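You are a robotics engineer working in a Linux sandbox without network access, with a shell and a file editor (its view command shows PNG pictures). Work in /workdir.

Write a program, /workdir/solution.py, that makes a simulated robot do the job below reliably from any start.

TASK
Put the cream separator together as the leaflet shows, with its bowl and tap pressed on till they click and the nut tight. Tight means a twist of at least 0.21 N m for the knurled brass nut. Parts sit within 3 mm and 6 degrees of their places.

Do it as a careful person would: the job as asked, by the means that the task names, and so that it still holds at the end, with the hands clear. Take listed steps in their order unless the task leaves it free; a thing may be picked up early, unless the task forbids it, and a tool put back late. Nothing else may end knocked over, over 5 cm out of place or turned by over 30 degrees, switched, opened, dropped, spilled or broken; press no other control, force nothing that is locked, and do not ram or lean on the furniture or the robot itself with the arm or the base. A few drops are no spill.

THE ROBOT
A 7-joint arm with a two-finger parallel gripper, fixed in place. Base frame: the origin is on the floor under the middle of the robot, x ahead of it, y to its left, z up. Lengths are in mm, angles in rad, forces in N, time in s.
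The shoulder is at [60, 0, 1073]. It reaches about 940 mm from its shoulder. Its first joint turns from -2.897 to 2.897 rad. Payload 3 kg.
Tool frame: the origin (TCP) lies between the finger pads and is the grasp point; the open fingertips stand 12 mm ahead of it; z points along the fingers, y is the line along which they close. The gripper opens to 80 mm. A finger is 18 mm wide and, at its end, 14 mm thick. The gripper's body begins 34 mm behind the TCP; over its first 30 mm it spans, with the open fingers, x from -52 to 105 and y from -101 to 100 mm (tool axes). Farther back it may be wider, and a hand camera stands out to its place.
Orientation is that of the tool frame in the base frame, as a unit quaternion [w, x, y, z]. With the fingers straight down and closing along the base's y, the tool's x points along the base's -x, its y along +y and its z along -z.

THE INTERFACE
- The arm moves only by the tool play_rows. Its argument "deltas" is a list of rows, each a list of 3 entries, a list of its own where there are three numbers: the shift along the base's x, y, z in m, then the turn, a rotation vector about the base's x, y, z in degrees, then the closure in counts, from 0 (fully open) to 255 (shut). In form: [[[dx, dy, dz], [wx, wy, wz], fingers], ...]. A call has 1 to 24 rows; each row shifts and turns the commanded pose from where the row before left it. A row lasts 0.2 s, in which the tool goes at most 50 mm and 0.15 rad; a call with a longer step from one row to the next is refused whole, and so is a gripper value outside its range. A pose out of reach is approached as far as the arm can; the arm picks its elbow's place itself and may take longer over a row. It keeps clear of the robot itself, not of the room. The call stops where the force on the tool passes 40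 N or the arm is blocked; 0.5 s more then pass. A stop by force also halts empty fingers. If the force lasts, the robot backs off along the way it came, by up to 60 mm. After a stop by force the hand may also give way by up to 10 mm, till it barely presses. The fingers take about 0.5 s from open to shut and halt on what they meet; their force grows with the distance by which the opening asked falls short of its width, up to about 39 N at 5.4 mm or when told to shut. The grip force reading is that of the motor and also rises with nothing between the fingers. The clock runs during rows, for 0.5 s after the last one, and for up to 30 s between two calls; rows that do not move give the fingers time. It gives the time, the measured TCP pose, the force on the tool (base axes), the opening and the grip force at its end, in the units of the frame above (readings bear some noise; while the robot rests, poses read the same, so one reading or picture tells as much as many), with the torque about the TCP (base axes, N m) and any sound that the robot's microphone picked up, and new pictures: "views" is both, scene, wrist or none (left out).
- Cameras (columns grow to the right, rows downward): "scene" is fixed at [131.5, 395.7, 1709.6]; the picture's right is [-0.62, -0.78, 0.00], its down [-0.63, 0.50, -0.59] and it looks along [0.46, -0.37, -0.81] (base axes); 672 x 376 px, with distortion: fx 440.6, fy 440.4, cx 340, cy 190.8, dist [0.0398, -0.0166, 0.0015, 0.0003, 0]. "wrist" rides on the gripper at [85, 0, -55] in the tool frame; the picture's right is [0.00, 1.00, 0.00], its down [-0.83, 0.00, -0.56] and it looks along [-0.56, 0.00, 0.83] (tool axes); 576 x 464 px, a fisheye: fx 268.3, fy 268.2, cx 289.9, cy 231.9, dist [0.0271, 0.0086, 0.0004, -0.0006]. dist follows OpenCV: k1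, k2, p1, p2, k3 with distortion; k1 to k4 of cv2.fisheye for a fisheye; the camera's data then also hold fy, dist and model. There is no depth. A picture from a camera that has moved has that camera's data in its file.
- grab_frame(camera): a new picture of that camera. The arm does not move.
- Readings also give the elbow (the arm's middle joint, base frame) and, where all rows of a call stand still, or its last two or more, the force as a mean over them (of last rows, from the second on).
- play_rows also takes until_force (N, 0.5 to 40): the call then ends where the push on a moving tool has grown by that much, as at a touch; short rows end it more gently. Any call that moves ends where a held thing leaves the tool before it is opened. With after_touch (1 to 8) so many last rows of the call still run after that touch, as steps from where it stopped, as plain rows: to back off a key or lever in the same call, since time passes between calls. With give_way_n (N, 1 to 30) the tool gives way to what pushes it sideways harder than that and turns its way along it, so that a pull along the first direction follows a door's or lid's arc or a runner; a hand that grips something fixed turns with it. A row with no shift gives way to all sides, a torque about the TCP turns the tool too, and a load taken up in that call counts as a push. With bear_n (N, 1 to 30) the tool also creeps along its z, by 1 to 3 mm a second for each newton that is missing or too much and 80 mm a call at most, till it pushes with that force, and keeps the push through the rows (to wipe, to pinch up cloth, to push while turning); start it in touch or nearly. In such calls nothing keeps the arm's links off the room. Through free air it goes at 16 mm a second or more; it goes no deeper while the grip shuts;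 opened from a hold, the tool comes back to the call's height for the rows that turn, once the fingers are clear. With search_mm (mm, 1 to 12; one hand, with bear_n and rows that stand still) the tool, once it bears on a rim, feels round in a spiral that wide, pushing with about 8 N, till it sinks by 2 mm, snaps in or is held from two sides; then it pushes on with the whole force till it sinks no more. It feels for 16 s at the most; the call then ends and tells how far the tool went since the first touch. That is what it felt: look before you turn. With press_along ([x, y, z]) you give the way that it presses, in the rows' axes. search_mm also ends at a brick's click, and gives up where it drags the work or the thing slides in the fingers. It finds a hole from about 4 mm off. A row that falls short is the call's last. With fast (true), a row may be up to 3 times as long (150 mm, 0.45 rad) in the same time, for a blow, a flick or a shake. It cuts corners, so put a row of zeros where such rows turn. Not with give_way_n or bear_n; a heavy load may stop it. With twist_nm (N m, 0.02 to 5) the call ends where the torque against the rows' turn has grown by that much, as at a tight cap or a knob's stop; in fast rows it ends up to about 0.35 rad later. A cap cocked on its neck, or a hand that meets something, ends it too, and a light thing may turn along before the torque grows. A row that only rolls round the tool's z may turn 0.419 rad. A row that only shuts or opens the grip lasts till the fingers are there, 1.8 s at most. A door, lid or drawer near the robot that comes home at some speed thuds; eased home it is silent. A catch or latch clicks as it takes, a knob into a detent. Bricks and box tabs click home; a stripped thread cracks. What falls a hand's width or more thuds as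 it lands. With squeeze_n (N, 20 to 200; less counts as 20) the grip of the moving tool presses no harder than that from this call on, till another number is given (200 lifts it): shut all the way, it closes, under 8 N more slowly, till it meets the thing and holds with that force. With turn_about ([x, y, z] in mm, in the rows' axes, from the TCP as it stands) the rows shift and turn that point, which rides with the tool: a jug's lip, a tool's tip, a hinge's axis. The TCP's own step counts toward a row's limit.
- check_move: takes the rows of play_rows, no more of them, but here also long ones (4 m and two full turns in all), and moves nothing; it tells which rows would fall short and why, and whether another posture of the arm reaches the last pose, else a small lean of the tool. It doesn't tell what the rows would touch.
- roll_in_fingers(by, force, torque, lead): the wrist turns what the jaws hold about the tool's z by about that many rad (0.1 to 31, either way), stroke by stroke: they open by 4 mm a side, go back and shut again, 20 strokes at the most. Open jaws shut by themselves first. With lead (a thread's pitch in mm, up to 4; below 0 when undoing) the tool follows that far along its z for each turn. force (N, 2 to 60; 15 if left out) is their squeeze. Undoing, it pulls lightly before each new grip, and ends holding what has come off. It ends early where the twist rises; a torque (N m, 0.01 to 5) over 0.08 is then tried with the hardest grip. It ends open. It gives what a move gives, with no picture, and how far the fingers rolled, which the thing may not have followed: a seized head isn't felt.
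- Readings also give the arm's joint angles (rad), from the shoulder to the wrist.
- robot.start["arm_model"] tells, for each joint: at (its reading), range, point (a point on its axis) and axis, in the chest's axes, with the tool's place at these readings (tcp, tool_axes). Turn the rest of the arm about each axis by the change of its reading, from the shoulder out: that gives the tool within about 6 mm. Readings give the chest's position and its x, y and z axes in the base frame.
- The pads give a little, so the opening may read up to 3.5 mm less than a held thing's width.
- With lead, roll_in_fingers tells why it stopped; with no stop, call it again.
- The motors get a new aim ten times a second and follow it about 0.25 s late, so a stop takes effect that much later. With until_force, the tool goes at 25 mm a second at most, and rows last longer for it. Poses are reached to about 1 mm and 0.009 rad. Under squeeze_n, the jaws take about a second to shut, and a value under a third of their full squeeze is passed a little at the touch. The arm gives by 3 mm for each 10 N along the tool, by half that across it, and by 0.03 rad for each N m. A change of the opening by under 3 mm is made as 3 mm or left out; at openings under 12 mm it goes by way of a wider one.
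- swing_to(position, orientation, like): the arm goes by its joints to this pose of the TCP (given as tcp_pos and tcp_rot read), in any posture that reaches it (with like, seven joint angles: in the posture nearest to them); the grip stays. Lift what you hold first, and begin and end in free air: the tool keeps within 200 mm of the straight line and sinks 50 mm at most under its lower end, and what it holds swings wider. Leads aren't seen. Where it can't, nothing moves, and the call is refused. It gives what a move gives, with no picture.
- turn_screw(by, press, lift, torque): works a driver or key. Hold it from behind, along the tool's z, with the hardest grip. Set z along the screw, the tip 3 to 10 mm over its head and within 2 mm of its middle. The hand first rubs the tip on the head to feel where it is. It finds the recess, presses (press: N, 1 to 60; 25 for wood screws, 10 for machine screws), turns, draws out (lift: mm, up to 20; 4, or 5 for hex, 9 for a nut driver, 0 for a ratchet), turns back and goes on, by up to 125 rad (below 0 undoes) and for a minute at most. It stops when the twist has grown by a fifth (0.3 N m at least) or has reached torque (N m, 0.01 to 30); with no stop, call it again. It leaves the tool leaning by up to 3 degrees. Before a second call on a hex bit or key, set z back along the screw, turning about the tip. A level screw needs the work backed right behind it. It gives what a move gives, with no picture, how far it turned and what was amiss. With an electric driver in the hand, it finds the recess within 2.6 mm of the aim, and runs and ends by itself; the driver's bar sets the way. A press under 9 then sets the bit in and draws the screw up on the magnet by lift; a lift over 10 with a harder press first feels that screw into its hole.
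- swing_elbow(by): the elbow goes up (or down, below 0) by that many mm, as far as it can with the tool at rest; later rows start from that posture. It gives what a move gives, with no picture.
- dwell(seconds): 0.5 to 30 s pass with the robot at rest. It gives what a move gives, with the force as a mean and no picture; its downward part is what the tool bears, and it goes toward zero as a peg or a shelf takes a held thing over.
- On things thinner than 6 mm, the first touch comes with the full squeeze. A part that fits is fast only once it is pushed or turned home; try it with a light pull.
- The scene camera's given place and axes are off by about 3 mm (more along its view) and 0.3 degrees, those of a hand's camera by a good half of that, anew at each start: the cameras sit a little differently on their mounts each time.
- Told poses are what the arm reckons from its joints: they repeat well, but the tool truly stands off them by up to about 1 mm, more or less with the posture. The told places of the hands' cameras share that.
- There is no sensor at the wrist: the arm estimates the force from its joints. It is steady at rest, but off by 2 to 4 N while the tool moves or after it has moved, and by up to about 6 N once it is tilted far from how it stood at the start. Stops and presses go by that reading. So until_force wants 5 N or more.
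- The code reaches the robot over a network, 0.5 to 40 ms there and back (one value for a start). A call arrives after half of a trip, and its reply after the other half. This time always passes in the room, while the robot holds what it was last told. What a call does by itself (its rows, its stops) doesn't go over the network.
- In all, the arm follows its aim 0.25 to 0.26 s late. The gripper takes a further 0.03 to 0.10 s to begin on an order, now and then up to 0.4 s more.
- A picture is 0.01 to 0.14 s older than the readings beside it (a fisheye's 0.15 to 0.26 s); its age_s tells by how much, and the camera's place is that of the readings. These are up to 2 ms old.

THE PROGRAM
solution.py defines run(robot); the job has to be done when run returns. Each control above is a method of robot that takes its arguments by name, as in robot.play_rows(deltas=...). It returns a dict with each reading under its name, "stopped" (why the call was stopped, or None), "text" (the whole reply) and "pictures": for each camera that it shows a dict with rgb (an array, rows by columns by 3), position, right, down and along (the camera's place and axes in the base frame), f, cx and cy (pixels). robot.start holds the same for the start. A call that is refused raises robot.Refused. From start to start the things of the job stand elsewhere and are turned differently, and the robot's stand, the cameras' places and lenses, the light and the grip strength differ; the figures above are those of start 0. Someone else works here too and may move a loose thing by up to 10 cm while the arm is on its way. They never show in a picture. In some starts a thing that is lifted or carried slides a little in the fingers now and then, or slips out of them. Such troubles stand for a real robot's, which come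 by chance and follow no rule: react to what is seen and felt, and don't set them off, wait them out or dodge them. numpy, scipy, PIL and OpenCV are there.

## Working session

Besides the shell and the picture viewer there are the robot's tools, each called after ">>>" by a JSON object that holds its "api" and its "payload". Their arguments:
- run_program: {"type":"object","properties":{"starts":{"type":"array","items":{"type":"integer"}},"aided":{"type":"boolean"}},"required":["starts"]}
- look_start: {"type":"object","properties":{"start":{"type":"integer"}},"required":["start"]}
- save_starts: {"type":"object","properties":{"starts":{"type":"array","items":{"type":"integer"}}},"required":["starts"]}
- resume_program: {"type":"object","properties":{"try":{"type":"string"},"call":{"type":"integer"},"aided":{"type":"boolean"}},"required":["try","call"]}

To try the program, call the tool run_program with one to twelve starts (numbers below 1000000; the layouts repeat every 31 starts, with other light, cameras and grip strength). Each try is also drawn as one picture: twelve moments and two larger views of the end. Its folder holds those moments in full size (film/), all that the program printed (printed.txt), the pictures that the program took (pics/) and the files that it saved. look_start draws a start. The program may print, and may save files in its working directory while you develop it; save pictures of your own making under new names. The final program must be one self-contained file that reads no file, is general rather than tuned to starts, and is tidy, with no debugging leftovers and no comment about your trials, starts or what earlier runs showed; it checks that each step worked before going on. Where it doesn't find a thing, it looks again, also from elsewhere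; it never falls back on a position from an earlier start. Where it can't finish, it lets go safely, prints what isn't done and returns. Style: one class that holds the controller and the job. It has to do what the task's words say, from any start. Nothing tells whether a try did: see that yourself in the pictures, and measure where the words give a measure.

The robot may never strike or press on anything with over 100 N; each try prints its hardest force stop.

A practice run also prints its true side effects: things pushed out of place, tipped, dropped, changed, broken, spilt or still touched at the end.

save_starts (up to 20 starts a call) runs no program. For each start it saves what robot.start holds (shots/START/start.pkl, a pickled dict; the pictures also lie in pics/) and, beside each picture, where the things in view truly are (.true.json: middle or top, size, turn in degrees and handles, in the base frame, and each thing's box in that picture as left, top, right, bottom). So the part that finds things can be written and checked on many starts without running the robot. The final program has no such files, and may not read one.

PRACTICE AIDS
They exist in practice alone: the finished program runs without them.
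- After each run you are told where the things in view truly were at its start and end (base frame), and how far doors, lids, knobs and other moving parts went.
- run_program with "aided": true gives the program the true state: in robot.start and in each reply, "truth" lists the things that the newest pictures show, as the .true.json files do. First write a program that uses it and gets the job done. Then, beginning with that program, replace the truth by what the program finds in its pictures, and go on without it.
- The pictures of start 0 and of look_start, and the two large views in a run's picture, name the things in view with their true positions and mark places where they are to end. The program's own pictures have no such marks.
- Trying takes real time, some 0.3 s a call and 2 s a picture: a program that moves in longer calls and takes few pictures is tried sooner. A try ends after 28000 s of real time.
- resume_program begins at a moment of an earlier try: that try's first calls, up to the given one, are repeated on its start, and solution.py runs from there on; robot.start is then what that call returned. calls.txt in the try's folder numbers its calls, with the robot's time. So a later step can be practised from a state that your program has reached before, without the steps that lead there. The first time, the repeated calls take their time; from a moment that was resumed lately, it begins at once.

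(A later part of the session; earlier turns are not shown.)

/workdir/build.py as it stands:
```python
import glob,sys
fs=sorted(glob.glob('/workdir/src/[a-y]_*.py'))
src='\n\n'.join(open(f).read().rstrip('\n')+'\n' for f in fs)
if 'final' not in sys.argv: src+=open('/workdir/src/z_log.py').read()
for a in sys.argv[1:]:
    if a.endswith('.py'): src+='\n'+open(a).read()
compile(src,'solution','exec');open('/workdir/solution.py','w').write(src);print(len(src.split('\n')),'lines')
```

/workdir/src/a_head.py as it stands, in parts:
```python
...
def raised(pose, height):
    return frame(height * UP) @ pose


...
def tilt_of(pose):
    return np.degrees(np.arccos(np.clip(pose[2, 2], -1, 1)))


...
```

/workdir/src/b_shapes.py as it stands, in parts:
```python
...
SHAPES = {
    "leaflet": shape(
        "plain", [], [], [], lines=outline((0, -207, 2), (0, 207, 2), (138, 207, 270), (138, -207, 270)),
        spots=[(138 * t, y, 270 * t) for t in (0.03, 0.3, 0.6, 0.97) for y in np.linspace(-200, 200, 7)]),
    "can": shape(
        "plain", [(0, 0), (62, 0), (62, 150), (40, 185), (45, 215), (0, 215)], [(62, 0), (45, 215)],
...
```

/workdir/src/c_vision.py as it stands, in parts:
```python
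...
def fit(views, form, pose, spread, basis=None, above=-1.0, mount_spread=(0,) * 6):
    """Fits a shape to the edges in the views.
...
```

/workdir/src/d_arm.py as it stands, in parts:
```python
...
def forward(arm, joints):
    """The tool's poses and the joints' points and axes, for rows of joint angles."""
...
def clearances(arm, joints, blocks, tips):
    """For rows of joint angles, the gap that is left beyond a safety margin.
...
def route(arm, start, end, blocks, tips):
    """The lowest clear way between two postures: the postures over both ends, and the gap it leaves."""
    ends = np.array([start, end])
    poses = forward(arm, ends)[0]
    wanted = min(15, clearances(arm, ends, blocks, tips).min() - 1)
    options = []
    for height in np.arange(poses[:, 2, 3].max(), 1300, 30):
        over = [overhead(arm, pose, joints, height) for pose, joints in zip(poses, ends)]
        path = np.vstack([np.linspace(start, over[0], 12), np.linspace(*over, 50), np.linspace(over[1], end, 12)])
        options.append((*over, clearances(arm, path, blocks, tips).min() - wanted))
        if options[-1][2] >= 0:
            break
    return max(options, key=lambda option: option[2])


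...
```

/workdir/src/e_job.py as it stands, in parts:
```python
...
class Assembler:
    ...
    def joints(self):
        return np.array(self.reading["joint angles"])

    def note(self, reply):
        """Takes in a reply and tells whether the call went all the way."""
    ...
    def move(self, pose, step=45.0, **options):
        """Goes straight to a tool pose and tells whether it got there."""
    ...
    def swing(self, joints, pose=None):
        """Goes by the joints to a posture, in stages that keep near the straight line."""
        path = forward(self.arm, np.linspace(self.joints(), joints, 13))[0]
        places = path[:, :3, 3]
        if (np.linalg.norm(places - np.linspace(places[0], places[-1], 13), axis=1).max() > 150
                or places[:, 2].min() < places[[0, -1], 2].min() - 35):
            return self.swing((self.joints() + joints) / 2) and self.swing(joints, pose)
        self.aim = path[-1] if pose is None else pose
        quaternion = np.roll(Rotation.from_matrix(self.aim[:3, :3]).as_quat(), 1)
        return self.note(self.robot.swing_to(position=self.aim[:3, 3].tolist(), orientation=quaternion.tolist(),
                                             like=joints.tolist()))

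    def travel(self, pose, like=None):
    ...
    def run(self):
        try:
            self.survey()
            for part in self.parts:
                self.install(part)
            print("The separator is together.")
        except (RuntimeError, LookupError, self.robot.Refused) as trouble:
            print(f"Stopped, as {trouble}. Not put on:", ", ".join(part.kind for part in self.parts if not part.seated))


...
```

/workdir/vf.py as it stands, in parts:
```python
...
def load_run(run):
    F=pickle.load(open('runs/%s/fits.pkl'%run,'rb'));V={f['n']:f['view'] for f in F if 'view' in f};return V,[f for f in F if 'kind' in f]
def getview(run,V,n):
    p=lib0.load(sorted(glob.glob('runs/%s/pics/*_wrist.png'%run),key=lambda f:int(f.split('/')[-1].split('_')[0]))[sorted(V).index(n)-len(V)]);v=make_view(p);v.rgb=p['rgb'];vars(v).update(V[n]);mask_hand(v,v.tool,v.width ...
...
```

View /workdir/tmp/a.png

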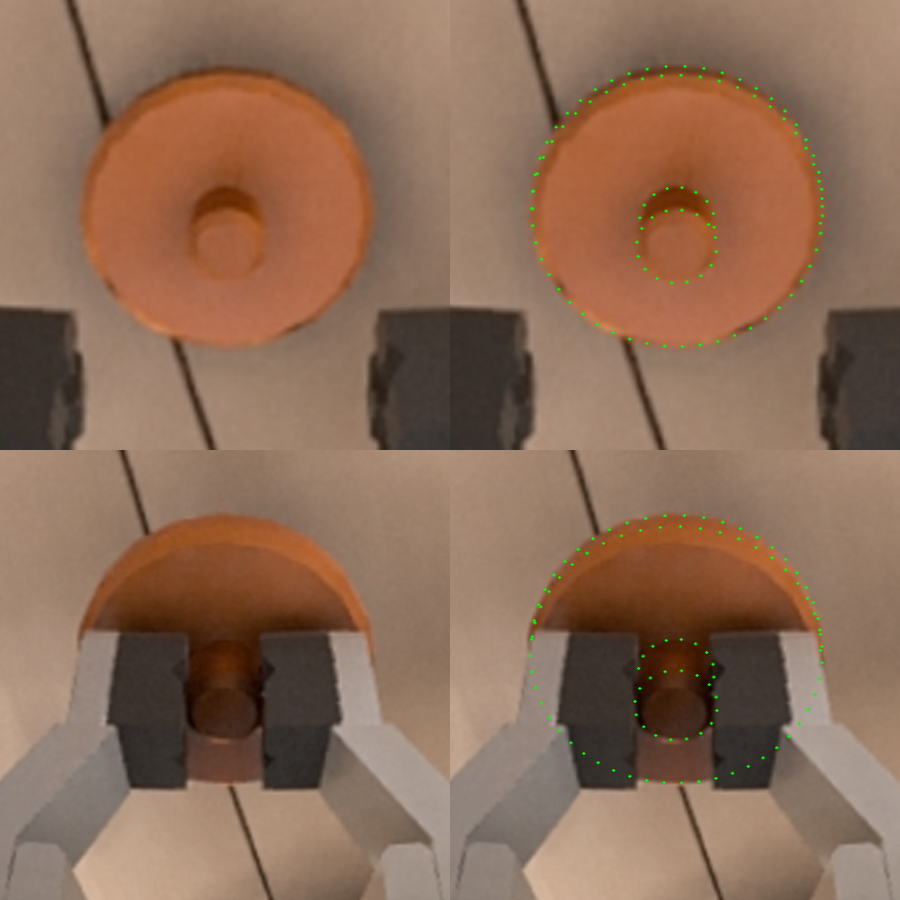

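```bash
cd /workdir && cat > tmp/t.py <<'E'
import sys;sys.path.insert(0,'.')
from vf import *
run='013_start0';V,F=load_run(run)
vs={n:getview(run,V,n) for n in (272,276)}
for rings in ([(24.3,3),(23.75,7.25),(6,9.5),(6,19.75)],[(24.3,3),(23.75,7.25),(5.6,9.5),(5.2,21.5)],[(24.3,3),(23.2,8),(5.6,9.5),(5.2,22)],[(24.3,3),(22.5,9),(5.6,9.5),(5.2,22)],[(24.2,2),(22.5,9),(5.6,9.5),(5.2,22)],[(24.2,2),(22.,9.5),(5.6,10),(5.,22)],[(24,1),(23,9.5),(5.6,10),(5.,22)],[(24.3,3),(23.75,7.25),(22,9.3),(5.6,9.5),(5.2,22)]):
    form=SimpleNamespace(**{**vars(SHAPES['float']),'rings':rings});o=''
    for n,v in vs.items():
        f=[f for f in F if f['n']==n and f['kind']][-1]
        m,P,_=fit([v],form,f['start'],f['spread'],f['basis'],f['above']);o+=' %.2f %s %.1f'%(m,P[:3,3].round(1),tilt_of(P))
    print(rings,o)
E
python3 tmp/t.py
```

```text
[(24.3, 3), (23.75, 7.25), (6, 9.5), (6, 19.75)]  0.80 [ 764.3 -274.6  740. ] 0.0 0.47 [ 764.5 -274.7  785.1] 0.7
[(24.3, 3), (23.75, 7.25), (5.6, 9.5), (5.2, 21.5)]  0.76 [ 764.3 -274.6  740. ] 0.0 0.45 [ 764.6 -274.4  785.6] 0.1
[(24.3, 3), (23.2, 8), (5.6, 9.5), (5.2, 22)]  0.73 [ 764.6 -274.6  740. ] 0.0 0.36 [ 763.5 -277.6  781.2] 0.6
[(24.3, 3), (22.5, 9), (5.6, 9.5), (5.2, 22)]  0.65 [ 763.9 -275.4  740. ] 0.0 0.50 [ 764.1 -275.3  784.3] 0.7
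[(24.2, 2), (22.5, 9), (5.6, 9.5), (5.2, 22)]  0.65 [ 763.9 -275.3  740. ] 0.0 0.53 [ 764.2 -274.9  784.8] 0.9
[(24.2, 2), (22.0, 9.5), (5.6, 10), (5.0, 22)]  0.69 [ 764.2 -274.7  740. ] 0.0 0.55 [ 764.3 -274.6  785.3] 0.1
[(24, 1), (23, 9.5), (5.6, 10), (5.0, 22)]  0.69 [ 764.4 -274.6  740. ] 0.0 0.45 [ 764.3 -274.7  784.3] 1.6
[(24.3, 3), (23.75, 7.25), (22, 9.3), (5.6, 9.5), (5.2, 22)]  0.74 [ 764.3 -274.6  740. ] 0.0 0.47 [ 764.5 -274.3  785.9] 0.6
```

```bash
cd /workdir && python3 - <<'E'
p='src/d_arm.py';s=open(p).read()
s=s.replace('''    ends = np.array([start, end])
    poses = forward(arm, ends)[0]
''','''    if clearances(arm, np.linspace(start, end, 60), blocks, tips).min() > 50:
        return start, end, 50
    ends = np.array([start, end])
    poses = forward(arm, ends)[0]
''')
open(p,'w').write(s)
p='src/e_job.py';s=open(p).read()
s=s.replace('''        self.aim = path[-1] if pose is None else pose
        quaternion = np.roll(Rotation.from_matrix(self.aim[:3, :3]).as_quat(), 1)
        return self.note(self.robot.swing_to(position=self.aim[:3, 3].tolist(), orientation=quaternion.tolist(),
                                             like=joints.tolist()))
''','''        pose = path[-1] if pose is None else pose
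        quaternion = np.roll(Rotation.from_matrix(pose[:3, :3]).as_quat(), 1)
        try:
            reply = self.robot.swing_to(position=pose[:3, 3].tolist(), orientation=quaternion.tolist(), like=joints.tolist())
        except self.robot.Refused:
            return all(self.move(stage) for stage in (*path[2:-1:2], pose))
        self.aim = pose
        return self.note(reply)
''')
s=s.replace('''            print("The separator is together.")
''','''            self.move(raised(self.aim, 50))
            print("The separator is together.")
''')
open(p,'w').write(s)
E
python3 build.py
```

```text
1115 lines
```

>>> {"api": "run_program", "payload": {"starts": [0,1,2,3,4,5,6,7,9,10,11,12]}}

```text
start 0: the program ran to its end; ended at 602 s after 311 calls; force stops 0; side effects: none; picture: runs/014_start0/film.png
truly, at the start (base frame, mm): white cone disc middle [529.0, 270.0, 779.0], turned -93.0 degrees; white cone disc middle [524.0, 178.0, 779.0], turned -93.0 degrees; white cone disc middle [519.0, 86.0, 779.0], turned -93.0 degrees; white cone disc middle [621.0, 265.0, 779.0], turned -93.0 degrees; white cone disc middle [616.0, 173.0, 779.0], turned -93.0 degrees; red top disc middle [611.0, 81.0, 784.0], turned -93.0 degrees; separator bowl hood middle [820.0, 1.0, 769.0], turned -107.0 degrees; blue skim milk spout middle [572.0, -280.0, 753.0], turned 91.0 degrees; yellow cream spout middle [572.0, -483.0, 753.0], turned -172.0 degrees; white float chamber middle [544.0, -70.0, 763.0], turned -177.0 degrees; orange float middle [764.0, -274.0, 751.0], turned -140.0 degrees; separator milk tank middle [783.0, -482.0, 785.0], turned -73.0 degrees; separator bowl base middle [776.0, 150.0, 777.0], turned 27.0 degrees; knurled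 brass nut middle [787.0, 288.0, 746.0], turned -103.0 degrees; black milk tap middle [785.0, 359.0, 794.0], turned -115.0 degrees
truly, at the end (base frame, mm): blue skim milk spout middle [713.0, -76.0, 875.0], turned -144.0 degrees; yellow cream spout middle [710.0, -131.0, 895.0], turned -34.0 degrees; white float chamber middle [730.0, -100.0, 925.0], turned 63.0 degrees; separator milk tank middle [729.0, -100.0, 987.0], turned -73.0 degrees; black milk tap middle [729.0, -100.0, 1006.0], turned -145.0 degrees; cream separator crank middle [842.0, -100.0, 777.0], turned to 0.0 degrees (shut 0.0, open 360.0); cream separator leaflet middle [1012.0, -33.0, 873.0], turned -80.0 degrees
truly, parts that move: cream separator crank turns from 0 (shut) to 360 (open) degrees: 0 at the start, 0 to 0 on the way, 0 at the end
The separator is together.

start 1: the program ran to its end; ended at 608 s after 304 calls; force stops 0; side effects: none; picture: runs/014_start1/film.png
truly, at the start (base frame, mm): white cone disc middle [274.0, 435.0, 779.0], turned -36.0 degrees; white cone disc middle [348.0, 381.0, 779.0], turned -36.0 degrees; white cone disc middle [423.0, 326.0, 779.0], turned -36.0 degrees; white cone disc middle [329.0, 509.0, 779.0], turned -36.0 degrees; white cone disc middle [403.0, 455.0, 779.0], turned -36.0 degrees; red top disc middle [477.0, 401.0, 784.0], turned -36.0 degrees; separator bowl hood middle [642.0, 480.0, 769.0], turned -48.0 degrees; blue skim milk spout middle [649.0, 100.0, 753.0], turned 159.0 degrees; yellow cream spout middle [819.0, -68.0, 753.0], turned 46.0 degrees; white float chamber middle [495.0, 209.0, 763.0], turned -50.0 degrees; orange float middle [736.0, 439.0, 751.0], turned 1.0 degrees; separator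 milk tank middle [964.0, 83.0, 785.0], turned -34.0 degrees; separator bowl base middle [228.0, 585.0, 777.0], turned 35.0 degrees; knurled brass nut middle [556.0, 668.0, 746.0], turned 158.0 degrees; black milk tap middle [453.0, 585.0, 794.0], turned -20.0 degrees; disc holder middle [376.0, 418.0, 768.0], turned -36.0 degrees
truly, at the end (base frame, mm): blue skim milk spout middle [628.0, 309.0, 875.0], turned -99.0 degrees; yellow cream spout middle [665.0, 268.0, 895.0], turned 10.0 degrees; white float chamber middle [659.0, 304.0, 925.0], turned 0.0 degrees; separator milk tank middle [658.0, 304.0, 987.0], turned -65.0 degrees; black milk tap middle [658.0, 304.0, 1006.0], turned -41.0 degrees; cream separator crank middle [737.0, 384.0, 777.0], turned to 0.0 degrees (shut 0.0, open 360.0)
truly, parts that move: cream separator crank turns from 0 (shut) to 360 (open) degrees: 0 at the start, 0 to 0 on the way, 0 at the end
The separator is together.

start 2: the program ran to its end; ended at 643 s after 335 calls; force stops 0; side effects: none; picture: runs/014_start2/film.png
truly, at the start (base frame, mm): white cone disc middle [165.0, 458.0, 779.0], turned -55.0 degrees; white cone disc middle [218.0, 383.0, 779.0], turned -55.0 degrees; white cone disc middle [272.0, 308.0, 779.0], turned -55.0 degrees; white cone disc middle [240.0, 511.0, 779.0], turned -55.0 degrees; white cone disc middle [293.0, 436.0, 779.0], turned -55.0 degrees; red top disc middle [347.0, 361.0, 784.0], turned -55.0 degrees; separator bowl hood middle [564.0, 456.0, 769.0], turned 120.0 degrees; blue skim milk spout middle [551.0, 78.0, 753.0], turned 135.0 degrees; yellow cream spout middle [650.0, -65.0, 753.0], turned -135.0 degrees; white float chamber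 middle [405.0, 190.0, 763.0], turned 109.0 degrees; orange float middle [705.0, 321.0, 751.0], turned 117.0 degrees; separator milk tank middle [822.0, 35.0, 785.0], turned 130.0 degrees; separator bowl base middle [494.0, 615.0, 777.0], turned -154.0 degrees; knurled brass nut middle [446.0, 347.0, 746.0], turned 153.0 degrees; black milk tap middle [285.0, 634.0, 794.0], turned -72.0 degrees; disc holder middle [256.0, 410.0, 768.0], turned -55.0 degrees
truly, at the end (base frame, mm): blue skim milk spout middle [523.0, 274.0, 875.0], turned -99.0 degrees; yellow cream spout middle [559.0, 232.0, 895.0], turned 11.0 degrees; white float chamber middle [552.0, 269.0, 925.0], turned 90.0 degrees; separator milk tank middle [551.0, 268.0, 987.0], turned 148.0 degrees; black milk tap middle [551.0, 268.0, 1006.0], turned -123.0 degrees; cream separator crank middle [631.0, 348.0, 777.0], turned to 0.0 degrees (shut 0.0, open 360.0)
truly, parts that move: cream separator crank turns from 0 (shut) to 360 (open) degrees: 0 at the start, 0 to 0 on the way, 0 at the end
Trying again, as the nut isn't in the fingers.
Trying again, as the nut isn't in the fingers.
Trying again, as the nut isn't where it was.
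The separator is together.

start 3: the program ran to its end; ended at 646 s after 334 calls; force stops 0; side effects: none; picture: runs/014_start3/film.png
truly, at the start (base frame, mm): white cone disc middle [191.0, 429.0, 779.0], turned -32.0 degrees; white cone disc middle [270.0, 380.0, 779.0], turned -32.0 degrees; white cone disc middle [348.0, 332.0, 779.0], turned -32.0 degrees; white cone disc middle [240.0, 507.0, 779.0], turned -32.0 degrees; white cone disc middle [318.0, 458.0, 779.0], turned -32.0 degrees; red top disc middle [396.0, 410.0, 784.0], turned -32.0 degrees; separator bowl hood middle [425.0, 541.0, 769.0], turned -41.0 degrees; blue skim milk spout middle [560.0, 42.0, 753.0], turned 137.0 degrees; yellow cream spout middle [695.0, -90.0, 753.0], turned -137.0 degrees; white float chamber middle [421.0, 155.0, 763.0], turned 115.0 degrees; orange float middle [741.0, 149.0, 751.0], turned 163.0 degrees; separator milk tank middle [845.0, 11.0, 785.0], turned -45.0 degrees; separator bowl base middle [627.0, 406.0, 777.0], turned -36.0 degrees; knurled brass nut middle [247.0, 682.0, 746.0], turned -139.0 degrees; black milk tap middle [438.0, 651.0, 794.0], turned -29.0 degrees; disc holder middle [294.0, 419.0, 768.0], turned -32.0 degrees
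truly, at the end (base frame, mm): blue skim milk spout middle [522.0, 274.0, 875.0], turned -100.0 degrees; yellow cream spout middle [559.0, 232.0, 895.0], turned 11.0 degrees; white float chamber middle [552.0, 269.0, 925.0], turned -15.0 degrees; separator milk tank middle [551.0, 268.0, 987.0], turned -25.0 degrees; black milk tap middle [551.0, 268.0, 1006.0], turned -55.0 degrees; cream separator crank middle [631.0, 348.0, 777.0], turned to 0.0 degrees (shut 0.0, open 360.0)
truly, parts that move: cream separator crank turns from 0 (shut) to 360 (open) degrees: 0 at the start, 0 to 0 on the way, 0 at the end
Trying again, as the base isn't in the fingers.
Trying again, as the tap isn't in the fingers.
The separator is together.

start 4: the program ran to its end; ended at 610 s after 297 calls; force stops 0; side effects: none; picture: runs/014_start4/film.png
truly, at the start (base frame, mm): white cone disc middle [188.0, 433.0, 779.0], turned -44.0 degrees; white cone disc middle [254.0, 369.0, 779.0], turned -44.0 degrees; white cone disc middle [320.0, 305.0, 779.0], turned -44.0 degrees; white cone disc middle [252.0, 499.0, 779.0], turned -44.0 degrees; white cone disc middle [318.0, 435.0, 779.0], turned -44.0 degrees; red top disc middle [384.0, 371.0, 784.0], turned -44.0 degrees; separator bowl hood middle [545.0, 483.0, 769.0], turned 94.0 degrees; blue skim milk spout middle [604.0, 59.0, 753.0], turned 131.0 degrees; yellow cream spout middle [756.0, -110.0, 753.0], turned 93.0 degrees; white float chamber middle [441.0, 239.0, 763.0], turned -150.0 degrees; orange float middle [764.0, 124.0, 751.0], turned 38.0 degrees; separator milk tank middle [939.0, 44.0, 785.0], turned -129.0 degrees; separator bowl base middle [512.0, 643.0, 777.0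], turned -40.0 degrees; knurled brass nut middle [373.0, 536.0, 746.0], turned 90.0 degrees; black milk tap middle [459.0, 540.0, 794.0], turned -44.0 degrees; disc holder middle [286.0, 402.0, 768.0], turned -44.0 degrees
truly, at the end (base frame, mm): blue skim milk spout middle [593.0, 275.0, 875.0], turned -98.0 degrees; yellow cream spout middle [629.0, 235.0, 895.0], turned 12.0 degrees; white float chamber middle [620.0, 272.0, 925.0], turned -88.0 degrees; orange float middle [835.0, 112.0, 751.0], turned 33.0 degrees; separator milk tank middle [940.0, 44.0, 785.0], turned -129.0 degrees; black milk tap middle [459.0, 540.0, 794.0], turned -44.0 degrees; cream separator crank middle [702.0, 348.0, 777.0], turned to 0.0 degrees (shut 0.0, open 360.0); disc holder middle [286.0, 402.0, 768.0], turned -44.0 degrees
truly, parts that move: cream separator crank turns from 0 (shut) to 360 (open) degrees: 0 at the start, 0 to 0 on the way, 0 at the end
Trying again, as the float isn't in the fingers.
Trying again, as the float isn't where it was.
Trying again, as the float isn't in the fingers.
Trying again, as the float isn't in the fingers.
Stopped, as the float couldn't be put on. Not put on: float, tank, tap

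start 5: the program ran to its end; ended at 610 s after 307 calls; force stops 0; side effects: none; picture: runs/014_start5/film.png
truly, at the start (base frame, mm): white cone disc middle [54.0, 587.0, 779.0], turned -31.0 degrees; white cone disc middle [133.0, 540.0, 779.0], turned -31.0 degrees; white cone disc middle [212.0, 493.0, 779.0], turned -31.0 degrees; white cone disc middle [100.0, 666.0, 779.0], turned -31.0 degrees; white cone disc middle [180.0, 619.0, 779.0], turned -31.0 degrees; red top disc middle [259.0, 572.0, 784.0], turned -31.0 degrees; separator bowl hood middle [622.0, 454.0, 769.0], turned 135.0 degrees; blue skim milk spout middle [422.0, 193.0, 753.0], turned 8.0 degrees; yellow cream spout middle [666.0, 32.0, 753.0], turned -149.0 degrees; white float chamber middle [253.0, 337.0, 763.0], turned 118.0 degrees; orange float middle [610.0, 327.0, 751.0], turned -120.0 degrees; separator milk tank middle [774.0, 214.0, 785.0], turned -51.0 degrees; separator bowl base middle [165.0, 829.0, 777.0], turned -70.0 degrees; knurled brass nut middle [508.0, 552.0, 746.0], turned 148.0 degrees; black milk tap middle [337.0, 665.0, 794.0], turned -13.0 degrees; disc holder middle [156.0, 580.0, 768.0], turned -31.0 degrees
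truly, at the end (base frame, mm): blue skim milk spout middle [451.0, 415.0, 875.0], turned -101.0 degrees; yellow cream spout middle [488.0, 374.0, 895.0], turned 11.0 degrees; white float chamber middle [481.0, 410.0, 925.0], turned 98.0 degrees; separator milk tank middle [481.0, 410.0, 987.0], turned -19.0 degrees; black milk tap middle [481.0, 410.0, 1006.0], turned -33.0 degrees; cream separator crank middle [560.0, 489.0, 777.0], turned to 0.0 degrees (shut 0.0, open 360.0); cream separator leaflet middle [648.0, 664.0, 873.0], turned -50.0 degrees
truly, parts that move: cream separator crank turns from 0 (shut) to 360 (open) degrees: 0 at the start, 0 to 0 on the way, 0 at the end
Trying again, as the hood isn't where it was.
The separator is together.

start 6: the program ran to its end; ended at 698 s after 360 calls; force stops 1, the hardest at 58 N; side effects: none; picture: runs/014_start6/film.png
truly, at the start (base frame, mm): white cone disc middle [327.0, 566.0, 779.0], turned -88.0 degrees; white cone disc middle [330.0, 474.0, 779.0], turned -88.0 degrees; white cone disc middle [334.0, 382.0, 779.0], turned -88.0 degrees; white cone disc middle [419.0, 569.0, 779.0], turned -88.0 degrees; white cone disc middle [422.0, 477.0, 779.0], turned -88.0 degrees; red top disc middle [426.0, 385.0, 784.0], turned -88.0 degrees; separator bowl hood middle [700.0, 444.0, 769.0], turned -172.0 degrees; blue skim milk spout middle [395.0, 20.0, 753.0], turned -124.0 degrees; yellow cream spout middle [402.0, -210.0, 753.0], turned -174.0 degrees; white float chamber middle [389.0, 236.0, 763.0], turned 113.0 degrees; orange float middle [604.0, 292.0, 751.0], turned 137.0 degrees; separator milk tank middle [595.0, -245.0, 785.0], turned 2.0 degrees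; separator bowl base middle [522.0, 448.0, 777.0], turned -89.0 degrees; knurled brass nut middle [599.0, 385.0, 746.0], turned -44.0 degrees; black milk tap middle [575.0, 571.0, 794.0], turned -100.0 degrees; disc holder middle [376.0, 476.0, 768.0], turned -88.0 degrees
truly, at the end (base frame, mm): blue skim milk spout middle [514.0, 173.0, 875.0], turned -144.0 degrees; yellow cream spout middle [510.0, 119.0, 895.0], turned -33.0 degrees; white float chamber middle [531.0, 148.0, 925.0], turned -59.0 degrees; separator milk tank middle [531.0, 149.0, 989.0], turned 44.0 degrees; black milk tap middle [531.0, 148.0, 1008.0], turned -120.0 degrees; cream separator crank middle [642.0, 150.0, 777.0], turned to 0.0 degrees (shut 0.0, open 360.0); cream separator leaflet middle [812.0, 110.0, 873.0], turned -98.0 degrees
truly, parts that move: cream separator crank turns from 0 (shut) to 360 (open) degrees: 0 at the start, 0 to 0 on the way, 0 at the end
Trying again, as the blue spout isn't in the fingers.
Trying again, as the blue spout isn't in the fingers.
Trying again, as the arm was stopped on its way.
Trying again, as the float isn't in the fingers.
The separator is together.

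start 7: the program ran to its end; ended at 680 s after 325 calls; force stops 0; side effects: none; picture: runs/014_start7/film.png
truly, at the start (base frame, mm): white cone disc middle [148.0, 591.0, 779.0], turned -42.0 degrees; white cone disc middle [217.0, 530.0, 779.0], turned -42.0 degrees; white cone disc middle [285.0, 469.0, 779.0], turned -42.0 degrees; white cone disc middle [209.0, 660.0, 779.0], turned -42.0 degrees; white cone disc middle [278.0, 598.0, 779.0], turned -42.0 degrees; red top disc middle [346.0, 537.0, 784.0], turned -42.0 degrees; separator bowl hood middle [528.0, 581.0, 769.0], turned 74.0 degrees; blue skim milk spout middle [566.0, 242.0, 753.0], turned 129.0 degrees; yellow cream spout middle [752.0, 58.0, 753.0], turned -125.0 degrees; white float chamber middle [401.0, 402.0, 763.0], turned 60.0 degrees; orange float middle [713.0, 405.0, 751.0], turned 71.0 degrees; separator milk tank middle [837.0, 242.0, 785.0], turned -44.0 degrees; separator bowl base middle [540.0, 755.0, 777.0], turned 56.0 degrees; knurled brass nut middle [390.0, 657.0, 746.0], turned 29.0 degrees; black milk tap middle [432.0, 707.0, 794.0], turned -31.0 degrees
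truly, at the end (base frame, mm): blue skim milk spout middle [557.0, 451.0, 875.0], turned -99.0 degrees; yellow cream spout middle [594.0, 410.0, 895.0], turned 12.0 degrees; white float chamber middle [587.0, 445.0, 925.0], turned 49.0 degrees; orange float middle [673.0, 191.0, 751.0], turned -64.0 degrees; separator milk tank middle [837.0, 242.0, 785.0], turned -44.0 degrees; black milk tap middle [432.0, 707.0, 794.0], turned -31.0 degrees; disc holder middle [247.0, 564.0, 768.0], turned -42.0 degrees
truly, parts that move: cream separator crank turns from 0 (shut) to 360 (open) degrees: 0 at the start, 0 to 0 on the way, 0 at the end
Trying again, as the float isn't where it was.
Trying again, as the float isn't where it was.
Trying again, as the float isn't where it was.
Stopped, as the float isn't to be seen. Not put on: float, tank, tap

start 9: the program ran to its end; ended at 600 s after 304 calls; force stops 0; side effects: none; picture: runs/014_start9/film.png
truly, at the start (base frame, mm): white cone disc middle [-18.0, 669.0, 779.0], turned -48.0 degrees; white cone disc middle [43.0, 600.0, 779.0], turned -48.0 degrees; white cone disc middle [105.0, 532.0, 779.0], turned -48.0 degrees; white cone disc middle [51.0, 730.0, 779.0], turned -48.0 degrees; white cone disc middle [112.0, 661.0, 779.0], turned -48.0 degrees; red top disc middle [173.0, 593.0, 784.0], turned -48.0 degrees; separator bowl hood middle [290.0, 537.0, 769.0], turned -6.0 degrees; blue skim milk spout middle [452.0, 264.0, 753.0], turned 134.0 degrees; yellow cream spout middle [557.0, 82.0, 753.0], turned -110.0 degrees; white float chamber middle [227.0, 354.0, 763.0], turned -103.0 degrees; orange float middle [578.0, 510.0, 751.0], turned -108.0 degrees; separator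 milk tank middle [707.0, 245.0, 785.0], turned -47.0 degrees; separator bowl base middle [385.0, 709.0, 777.0], turned -49.0 degrees; knurled brass nut middle [166.0, 837.0, 746.0], turned 134.0 degrees; black milk tap middle [229.0, 724.0, 794.0], turned -65.0 degrees; disc holder middle [78.0, 631.0, 768.0], turned -48.0 degrees
truly, at the end (base frame, mm): blue skim milk spout middle [380.0, 485.0, 875.0], turned -99.0 degrees; yellow cream spout middle [417.0, 444.0, 895.0], turned 11.0 degrees; white float chamber middle [410.0, 481.0, 925.0], turned 167.0 degrees; separator milk tank middle [410.0, 480.0, 987.0], turned -17.0 degrees; black milk tap middle [410.0, 480.0, 1006.0], turned -75.0 degrees; cream separator crank middle [489.0, 560.0, 777.0], turned to 0.0 degrees (shut 0.0, open 360.0)
truly, parts that move: cream separator crank turns from 0 (shut) to 360 (open) degrees: 0 at the start, 0 to 0 on the way, 0 at the end
The separator is together.

start 10: the program ran to its end; ended at 191 s after 106 calls; force stops 0; side effects: none; picture: runs/014_start10/film.png
truly, at the start (base frame, mm): white cone disc middle [248.0, 458.0, 779.0], turned -64.0 degrees; white cone disc middle [289.0, 375.0, 779.0], turned -64.0 degrees; white cone disc middle [329.0, 292.0, 779.0], turned -64.0 degrees; white cone disc middle [331.0, 498.0, 779.0], turned -64.0 degrees; white cone disc middle [371.0, 416.0, 779.0], turned -64.0 degrees; red top disc middle [412.0, 333.0, 784.0], turned -64.0 degrees; separator bowl hood middle [759.0, 332.0, 769.0], turned -110.0 degrees; blue skim milk spout middle [645.0, 80.0, 753.0], turned 108.0 degrees; yellow cream spout middle [782.0, -91.0, 753.0], turned -137.0 degrees; white float chamber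 middle [461.0, 181.0, 763.0], turned -121.0 degrees; orange float middle [793.0, 222.0, 751.0], turned -146.0 degrees; separator milk tank middle [936.0, 42.0, 785.0], turned -54.0 degrees; separator bowl base middle [552.0, 498.0, 777.0], turned -7.0 degrees; knurled brass nut middle [433.0, 687.0, 746.0], turned 40.0 degrees; black milk tap middle [384.0, 597.0, 794.0], turned -46.0 degrees; disc holder middle [330.0, 395.0, 768.0], turned -64.0 degrees
truly, at the end (base frame, mm): white cone disc middle [248.0, 458.0, 779.0], turned -64.0 degrees; white cone disc middle [288.0, 376.0, 779.0], turned -54.0 degrees; white cone disc middle [329.0, 292.0, 779.0], turned -64.0 degrees; white cone disc middle [330.0, 498.0, 779.0], turned -69.0 degrees; white cone disc middle [371.0, 416.0, 779.0], turned -64.0 degrees; red top disc middle [412.0, 333.0, 784.0], turned -64.0 degrees; separator bowl hood middle [759.0, 332.0, 769.0], turned -110.0 degrees; blue skim milk spout middle [645.0, 80.0, 753.0], turned 108.0 degrees; yellow cream spout middle [782.0, -91.0, 753.0], turned -137.0 degrees; white float chamber middle [461.0, 181.0, 763.0], turned -121.0 degrees; orange float middle [793.0, 222.0, 751.0], turned -146.0 degrees; separator milk tank middle [936.0, 42.0, 785.0], turned -54.0 degrees; separator bowl base middle [622.0, 269.0, 881.0], turned -8.0 degrees; knurled brass nut middle [433.0, 687.0, 746.0], turned 40.0 degrees; black milk tap middle [384.0, 597.0, 794.0], turned -46.0 degrees; cream separator crank middle [702.0, 348.0, 777.0], turned to 0.0 degrees (shut 0.0, open 360.0)
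truly, parts that move: cream separator crank turns from 0 (shut) to 360 (open) degrees: 0 at the start, 0 to 0 on the way, 0 at the end
Trying again, as the base isn't where it was.
Trying again, as the white disc isn't in the fingers.
Trying again, as the white disc isn't where it was.
Trying again, as the white disc isn't where it was.
Trying again, as the white disc isn't in the fingers.
Stopped, as the white disc couldn't be put on. Not put on: white disc, white disc, white disc, white disc, white disc, red disc, hood, nut, blue spout, yellow spout, chamber, float, tank, tap

start 11: the program ran to its end; ended at 639 s after 330 calls; force stops 0; side effects: none; picture: runs/014_start11/film.png
truly, at the start (base frame, mm): white cone disc middle [233.0, 550.0, 779.0], turned -44.0 degrees; white cone disc middle [299.0, 486.0, 779.0], turned -44.0 degrees; white cone disc middle [365.0, 422.0, 779.0], turned -44.0 degrees; white cone disc middle [297.0, 616.0, 779.0], turned -44.0 degrees; white cone disc middle [363.0, 552.0, 779.0], turned -44.0 degrees; red top disc middle [429.0, 488.0, 784.0], turned -44.0 degrees; separator bowl hood middle [532.0, 567.0, 769.0], turned 38.0 degrees; blue skim milk spout middle [621.0, 204.0, 753.0], turned 130.0 degrees; yellow cream spout middle [752.0, 59.0, 753.0], turned -148.0 degrees; white float chamber middle [475.0, 307.0, 763.0], turned -29.0 degrees; orange float middle [812.0, 367.0, 751.0], turned 140.0 degrees; separator milk tank middle [947.0, 184.0, 785.0], turned -46.0 degrees; separator bowl base middle [429.0, 641.0, 777.0], turned -5.0 degrees; knurled brass nut middle [329.0, 751.0, 746.0], turned -11.0 degrees; black milk tap middle [471.0, 783.0, 794.0], turned -12.0 degrees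; disc holder middle [331.0, 519.0, 768.0], turned -44.0 degrees
truly, at the end (base frame, mm): blue skim milk spout middle [592.0, 415.0, 875.0], turned -99.0 degrees; yellow cream spout middle [628.0, 375.0, 895.0], turned 11.0 degrees; white float chamber middle [621.0, 411.0, 925.0], turned -59.0 degrees; separator milk tank middle [621.0, 409.0, 987.0], turned -86.0 degrees; black milk tap middle [621.0, 409.0, 1006.0], turned -23.0 degrees; cream separator crank middle [701.0, 490.0, 777.0], turned to 0.0 degrees (shut 0.0, open 360.0); cream separator leaflet middle [831.0, 618.0, 873.0], turned -47.0 degrees
truly, parts that move: cream separator crank turns from 0 (shut) to 360 (open) degrees: 0 at the start, 0 to 0 on the way, 0 at the end
Trying again, as the float isn't in the fingers.
The separator is together.

start 12: the program ran to its end; ended at 602 s after 299 calls; force stops 0; side effects: none; picture: runs/014_start12/film.png
truly, at the start (base frame, mm): white cone disc middle [5.0, 619.0, 779.0], turned -50.0 degrees; white cone disc middle [64.0, 548.0, 779.0], turned -50.0 degrees; white cone disc middle [122.0, 478.0, 779.0], turned -50.0 degrees; white cone disc middle [76.0, 678.0, 779.0], turned -50.0 degrees; white cone disc middle [135.0, 607.0, 779.0], turned -50.0 degrees; red top disc middle [193.0, 536.0, 784.0], turned -50.0 degrees; separator bowl hood middle [253.0, 655.0, 769.0], turned -148.0 degrees; blue skim milk spout middle [447.0, 301.0, 753.0], turned 111.0 degrees; yellow cream spout middle [554.0, 87.0, 753.0], turned -144.0 degrees; white float chamber middle [275.0, 415.0, 763.0], turned 130.0 degrees; orange float middle [562.0, 453.0, 751.0], turned 34.0 degrees; separator milk tank middle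 [715.0, 218.0, 785.0], turned -124.0 degrees; separator bowl base middle [343.0, 740.0, 777.0], turned 48.0 degrees; knurled brass nut middle [-81.0, 664.0, 746.0], turned -46.0 degrees; black milk tap middle [177.0, 820.0, 794.0], turned -42.0 degrees; disc holder middle [99.0, 578.0, 768.0], turned -50.0 degrees
truly, at the end (base frame, mm): blue skim milk spout middle [380.0, 486.0, 875.0], turned -99.0 degrees; yellow cream spout middle [417.0, 445.0, 895.0], turned 12.0 degrees; white float chamber middle [409.0, 481.0, 925.0], turned 150.0 degrees; separator milk tank middle [409.0, 481.0, 987.0], turned -94.0 degrees; black milk tap middle [409.0, 481.0, 1006.0], turned -62.0 degrees; cream separator crank middle [489.0, 560.0, 777.0], turned to 0.0 degrees (shut 0.0, open 360.0)
truly, parts that move: cream separator crank turns from 0 (shut) to 360 (open) degrees: 0 at the start, 0 to 0 on the way, 0 at the end
Trying again, as the hood isn't where it was.
The separator is together.
```

```bash
cd /workdir; for s in 2 3 11; do echo == $s; grep -n -B7 -A4 '^!! \(pick\|seat\|set_aside\)' runs/014_start$s/log.txt | sed 's/ q\[[^]]*\]//' | cut -c1-260; done
```

```text
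== 2
241-   162 248.6 play_1 [445.3, 346.6, 798.5] F[1.1, 0.0, 1.8] Tz-0.12 w46.4 g0 
242- fit ['nut']  n162 0.89 at [445.4 347.2 740. ] d [-0.2  0.4  0. ] rot [0. 0. 0.] tilt 0.0
243-   163 251.2 play_10 [445.5, 346.9, 754.1] F[1.0, 1.6, 0.7] Tz-0.01 w46.4 g0 
244-   164 252.2 play_1 [445.4, 346.8, 754.0] F[0.9, 1.9, 0.8] Tz0.03 w25.2 g37 
245-   165 253.3 play_3 [445.4, 346.8, 799.4] F[0.8, 1.7, -1.6] Tz-0.39 w25.2 g37 
246-   166 254.0 play_1 [445.5, 346.8, 799.2] F[0.8, 1.7, -1.5] Tz-0.40 w25.2 g37 
247- fit ['nut'] held n166 0.08 at [445.6 346.9 784.7] d [ 0.3 -0.1 -0.5] rot [-0.1  0.5 -0. ] tilt 0.5
248:!! pick: LookupError("the nut isn't in the fingers")
249-release nut
250-   167 254.8 play_1 [445.5, 346.8, 799.2] F[0.9, 1.6, -1.0] Tz-0.39 w46.2 g0 
251-   168 255.9 play_3 [445.6, 346.5, 845.1] F[1.4, 0.9, 0.9] Tz-0.41 w46.2 g0 
252-find_parts 
--
265-   179 274.4 play_1 [445.2, 346.7, 799.3] F[0.3, 2.3, 0.8] Tz0.05 w46.2 g0 
266- fit ['nut']  n179 0.87 at [445.3 347.5 740. ] d [0.1 0.9 0. ] rot [0. 0. 0.] tilt 0.0
267-   180 277.0 play_10 [445.3, 347.2, 753.9] F[0.5, 1.1, 0.0] Tz0.08 w46.2 g0 
268-   181 277.9 play_1 [445.3, 347.2, 753.6] F[0.6, 1.2, -0.1] Tz0.08 w25.2 g37 
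269-   182 279.0 play_3 [445.4, 347.1, 799.1] F[1.3, 0.6, -2.4] Tz-0.03 w25.2 g37 
270-   183 279.7 play_1 [445.5, 347.2, 799.6] F[0.9, 1.8, -0.3] Tz-0.11 w25.2 g37 
271- fit ['nut'] held n183 0.08 at [445.9 347.1 785.4] d [ 0.5  0.1 -0.6] rot [-0.   0.5 -0. ] tilt 0.5
272:!! pick: LookupError("the nut isn't in the fingers")
273-release nut
274-   184 280.7 play_1 [445.5, 347.2, 799.6] F[0.9, 1.8, 0.2] Tz-0.10 w46.2 g0 
275-   185 281.9 play_3 [445.3, 347.6, 845.5] F[1.0, 1.8, 0.1] Tz-0.26 w46.2 g0 
276-find_parts 
--
284-pick nut
285-   193 294.8 play_1 [420.1, 197.0, 1080.0] F[0.8, 0.9, -0.3] Tz-0.16 w46.2 g0 
286- grasp nut cost 10 tilt 0 q [0.73, 0.54, 0.0, 2.28, -0.0, 0.31, 1.52]
287-   194 297.9 swing [444.8, 347.7, 1079.5] F[1.2, 0.8, -0.4] Tz-0.16 w46.2 g0 
288-   195 299.9 play_7 [445.7, 346.9, 799.3] F[0.6, 1.4, 1.2] Tz-0.18 w46.2 g0 
289-   196 300.7 play_1 [445.5, 347.0, 799.1] F[0.7, 1.6, 1.3] Tz-0.17 w46.2 g0 
290- fit ['nut']  n196 0.00 at [443.7 357.6 740. ] d [-1.7 10.1  0. ] rot [0. 0. 0.] tilt 0.0
291:!! pick: LookupError("the nut isn't where it was")
292-release nut
293-   197 301.5 play_1 [445.5, 347.0, 799.2] F[0.6, 1.5, 1.3] Tz-0.16 w46.2 g0 
294-   198 302.6 play_3 [445.4, 347.2, 844.3] F[0.6, 1.6, 1.8] Tz-0.16 w46.2 g0 
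295-find_parts 
== 3
25- fit ['base']  n18 0.62 at [627.7 404.2 740. ] d [0.6 0.  0. ] rot [0. 0. 0.] tilt 0.0
26-   19 57.5 play_13 [627.5, 404.3, 799.8] F[0.3, -1.0, -0.8] Tz0.03 w40.0 g0 
27-   20 58.4 play_1 [627.6, 404.2, 799.7] F[1.1, -0.5, -1.0] Tz0.02 w15.7 g43 
28-   21 59.3 play_2 [627.0, 416.6, 801.5] F[-0.7, -0.6, -1.2] Tz-0.05 w15.7 g43 
29-   22 60.6 play_4 [627.1, 416.0, 862.8] F[-0.8, -1.8, -0.6] Tz-0.13 w16.7 g0 
30-   23 61.0 play_1 [627.2, 416.2, 863.1] F[-0.9, -1.4, -0.2] Tz-0.15 w0.0 g34 stopped in row 1: the held thing left the tool; the commanded pose is now the measured one
31- fit ['base'] held n23 0.09 at [630.1 408.3 801.2] d [-8.4 -0.5 -2.2] rot [0.2 4.2 0. ] tilt 4.1
32:!! pick: LookupError("the base isn't in the fingers")
33-release base
34-   24 62.1 play_1 [627.2, 416.1, 863.0] F[-1.1, -1.5, -0.4] Tz-0.14 w40.0 g0 
35-   25 63.4 play_4 [627.1, 416.4, 923.8] F[-2.0, -0.3, 0.2] Tz-0.06 w40.0 g0 
36-find_parts 
--
448-   298 595.6 play_1 [438.1, 648.6, 895.3] F[1.1, -2.7, -0.8] Tz-0.01 w43.9 g0 
449- fit ['tap']  n298 0.68 at [439.  649.7 740. ] d [0.5 0.4 0. ] rot [0. 0. 0.] tilt 0.0
450-   299 598.6 play_12 [438.3, 649.3, 837.8] F[0.3, 0.5, -0.8] Tz0.00 w43.9 g0 
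451-   300 599.6 play_1 [439.0, 649.2, 837.8] F[-0.2, -0.8, 0.1] Tz0.11 w21.1 g43 
452-   301 600.8 play_3 [438.8, 649.2, 894.8] F[0.6, -1.6, 0.0] Tz-0.11 w0.0 g32 stopped in row 3: the held thing left the tool; the commanded pose is now the measured one
453-   302 601.5 play_1 [438.9, 649.3, 894.8] F[0.6, -1.7, -0.2] Tz-0.10 w0.0 g33 
454- fit ['tap'] held n302 0.16 at [435.1 635.3 793.7] d [-14.5   3.8  -3.3] rot [1.2 4.9 0. ] tilt 5.1
455:!! pick: LookupError("the tap isn't in the fingers")
456-release tap
457-   303 602.5 play_1 [438.9, 649.3, 894.8] F[0.5, -1.6, 0.0] Tz-0.10 w43.9 g0 
458-   304 603.6 play_3 [438.8, 648.8, 951.2] F[0.6, -0.6, 0.0] Tz0.01 w43.9 g0 
459-find_parts 
== 11
25-   18 56.2 play_1 [811.5, 367.2, 811.9] F[-1.8, 1.1, -1.1] Tz0.15 w32.0 g0 
26- fit ['float']  n18 0.78 at [812.8 368.  740. ] d [1.2 0.6 0. ] rot [0. 0. 0.] tilt 0.0
27-   19 58.7 play_10 [812.4, 367.9, 766.2] F[-1.0, 2.3, 0.5] Tz0.19 w32.0 g0 
28-   20 59.7 play_1 [812.4, 367.9, 766.2] F[-1.0, 2.3, 0.4] Tz0.19 w10.8 g38 
29-   21 60.8 play_3 [812.2, 368.1, 811.5] F[-0.4, 2.4, -2.1] Tz-0.02 w10.8 g38 
30-   22 61.5 play_1 [812.4, 368.3, 811.7] F[-0.5, 2.3, -2.0] Tz-0.02 w10.8 g38 
31- fit ['float'] held n22 0.15 at [816.2 374.5 786.5] d [6.9 0.1 1. ] rot [-0.3 -1.7  0. ] tilt 1.7
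32:!! pick: LookupError("the float isn't in the fingers")
33-release float
34-   23 62.5 play_1 [812.4, 368.3, 811.7] F[-0.4, 2.3, -1.9] Tz-0.03 w31.7 g0 
35-   24 63.6 play_3 [812.5, 368.4, 856.8] F[-2.6, 2.9, -1.1] Tz0.07 w31.7 g0 
36-find_parts 
```

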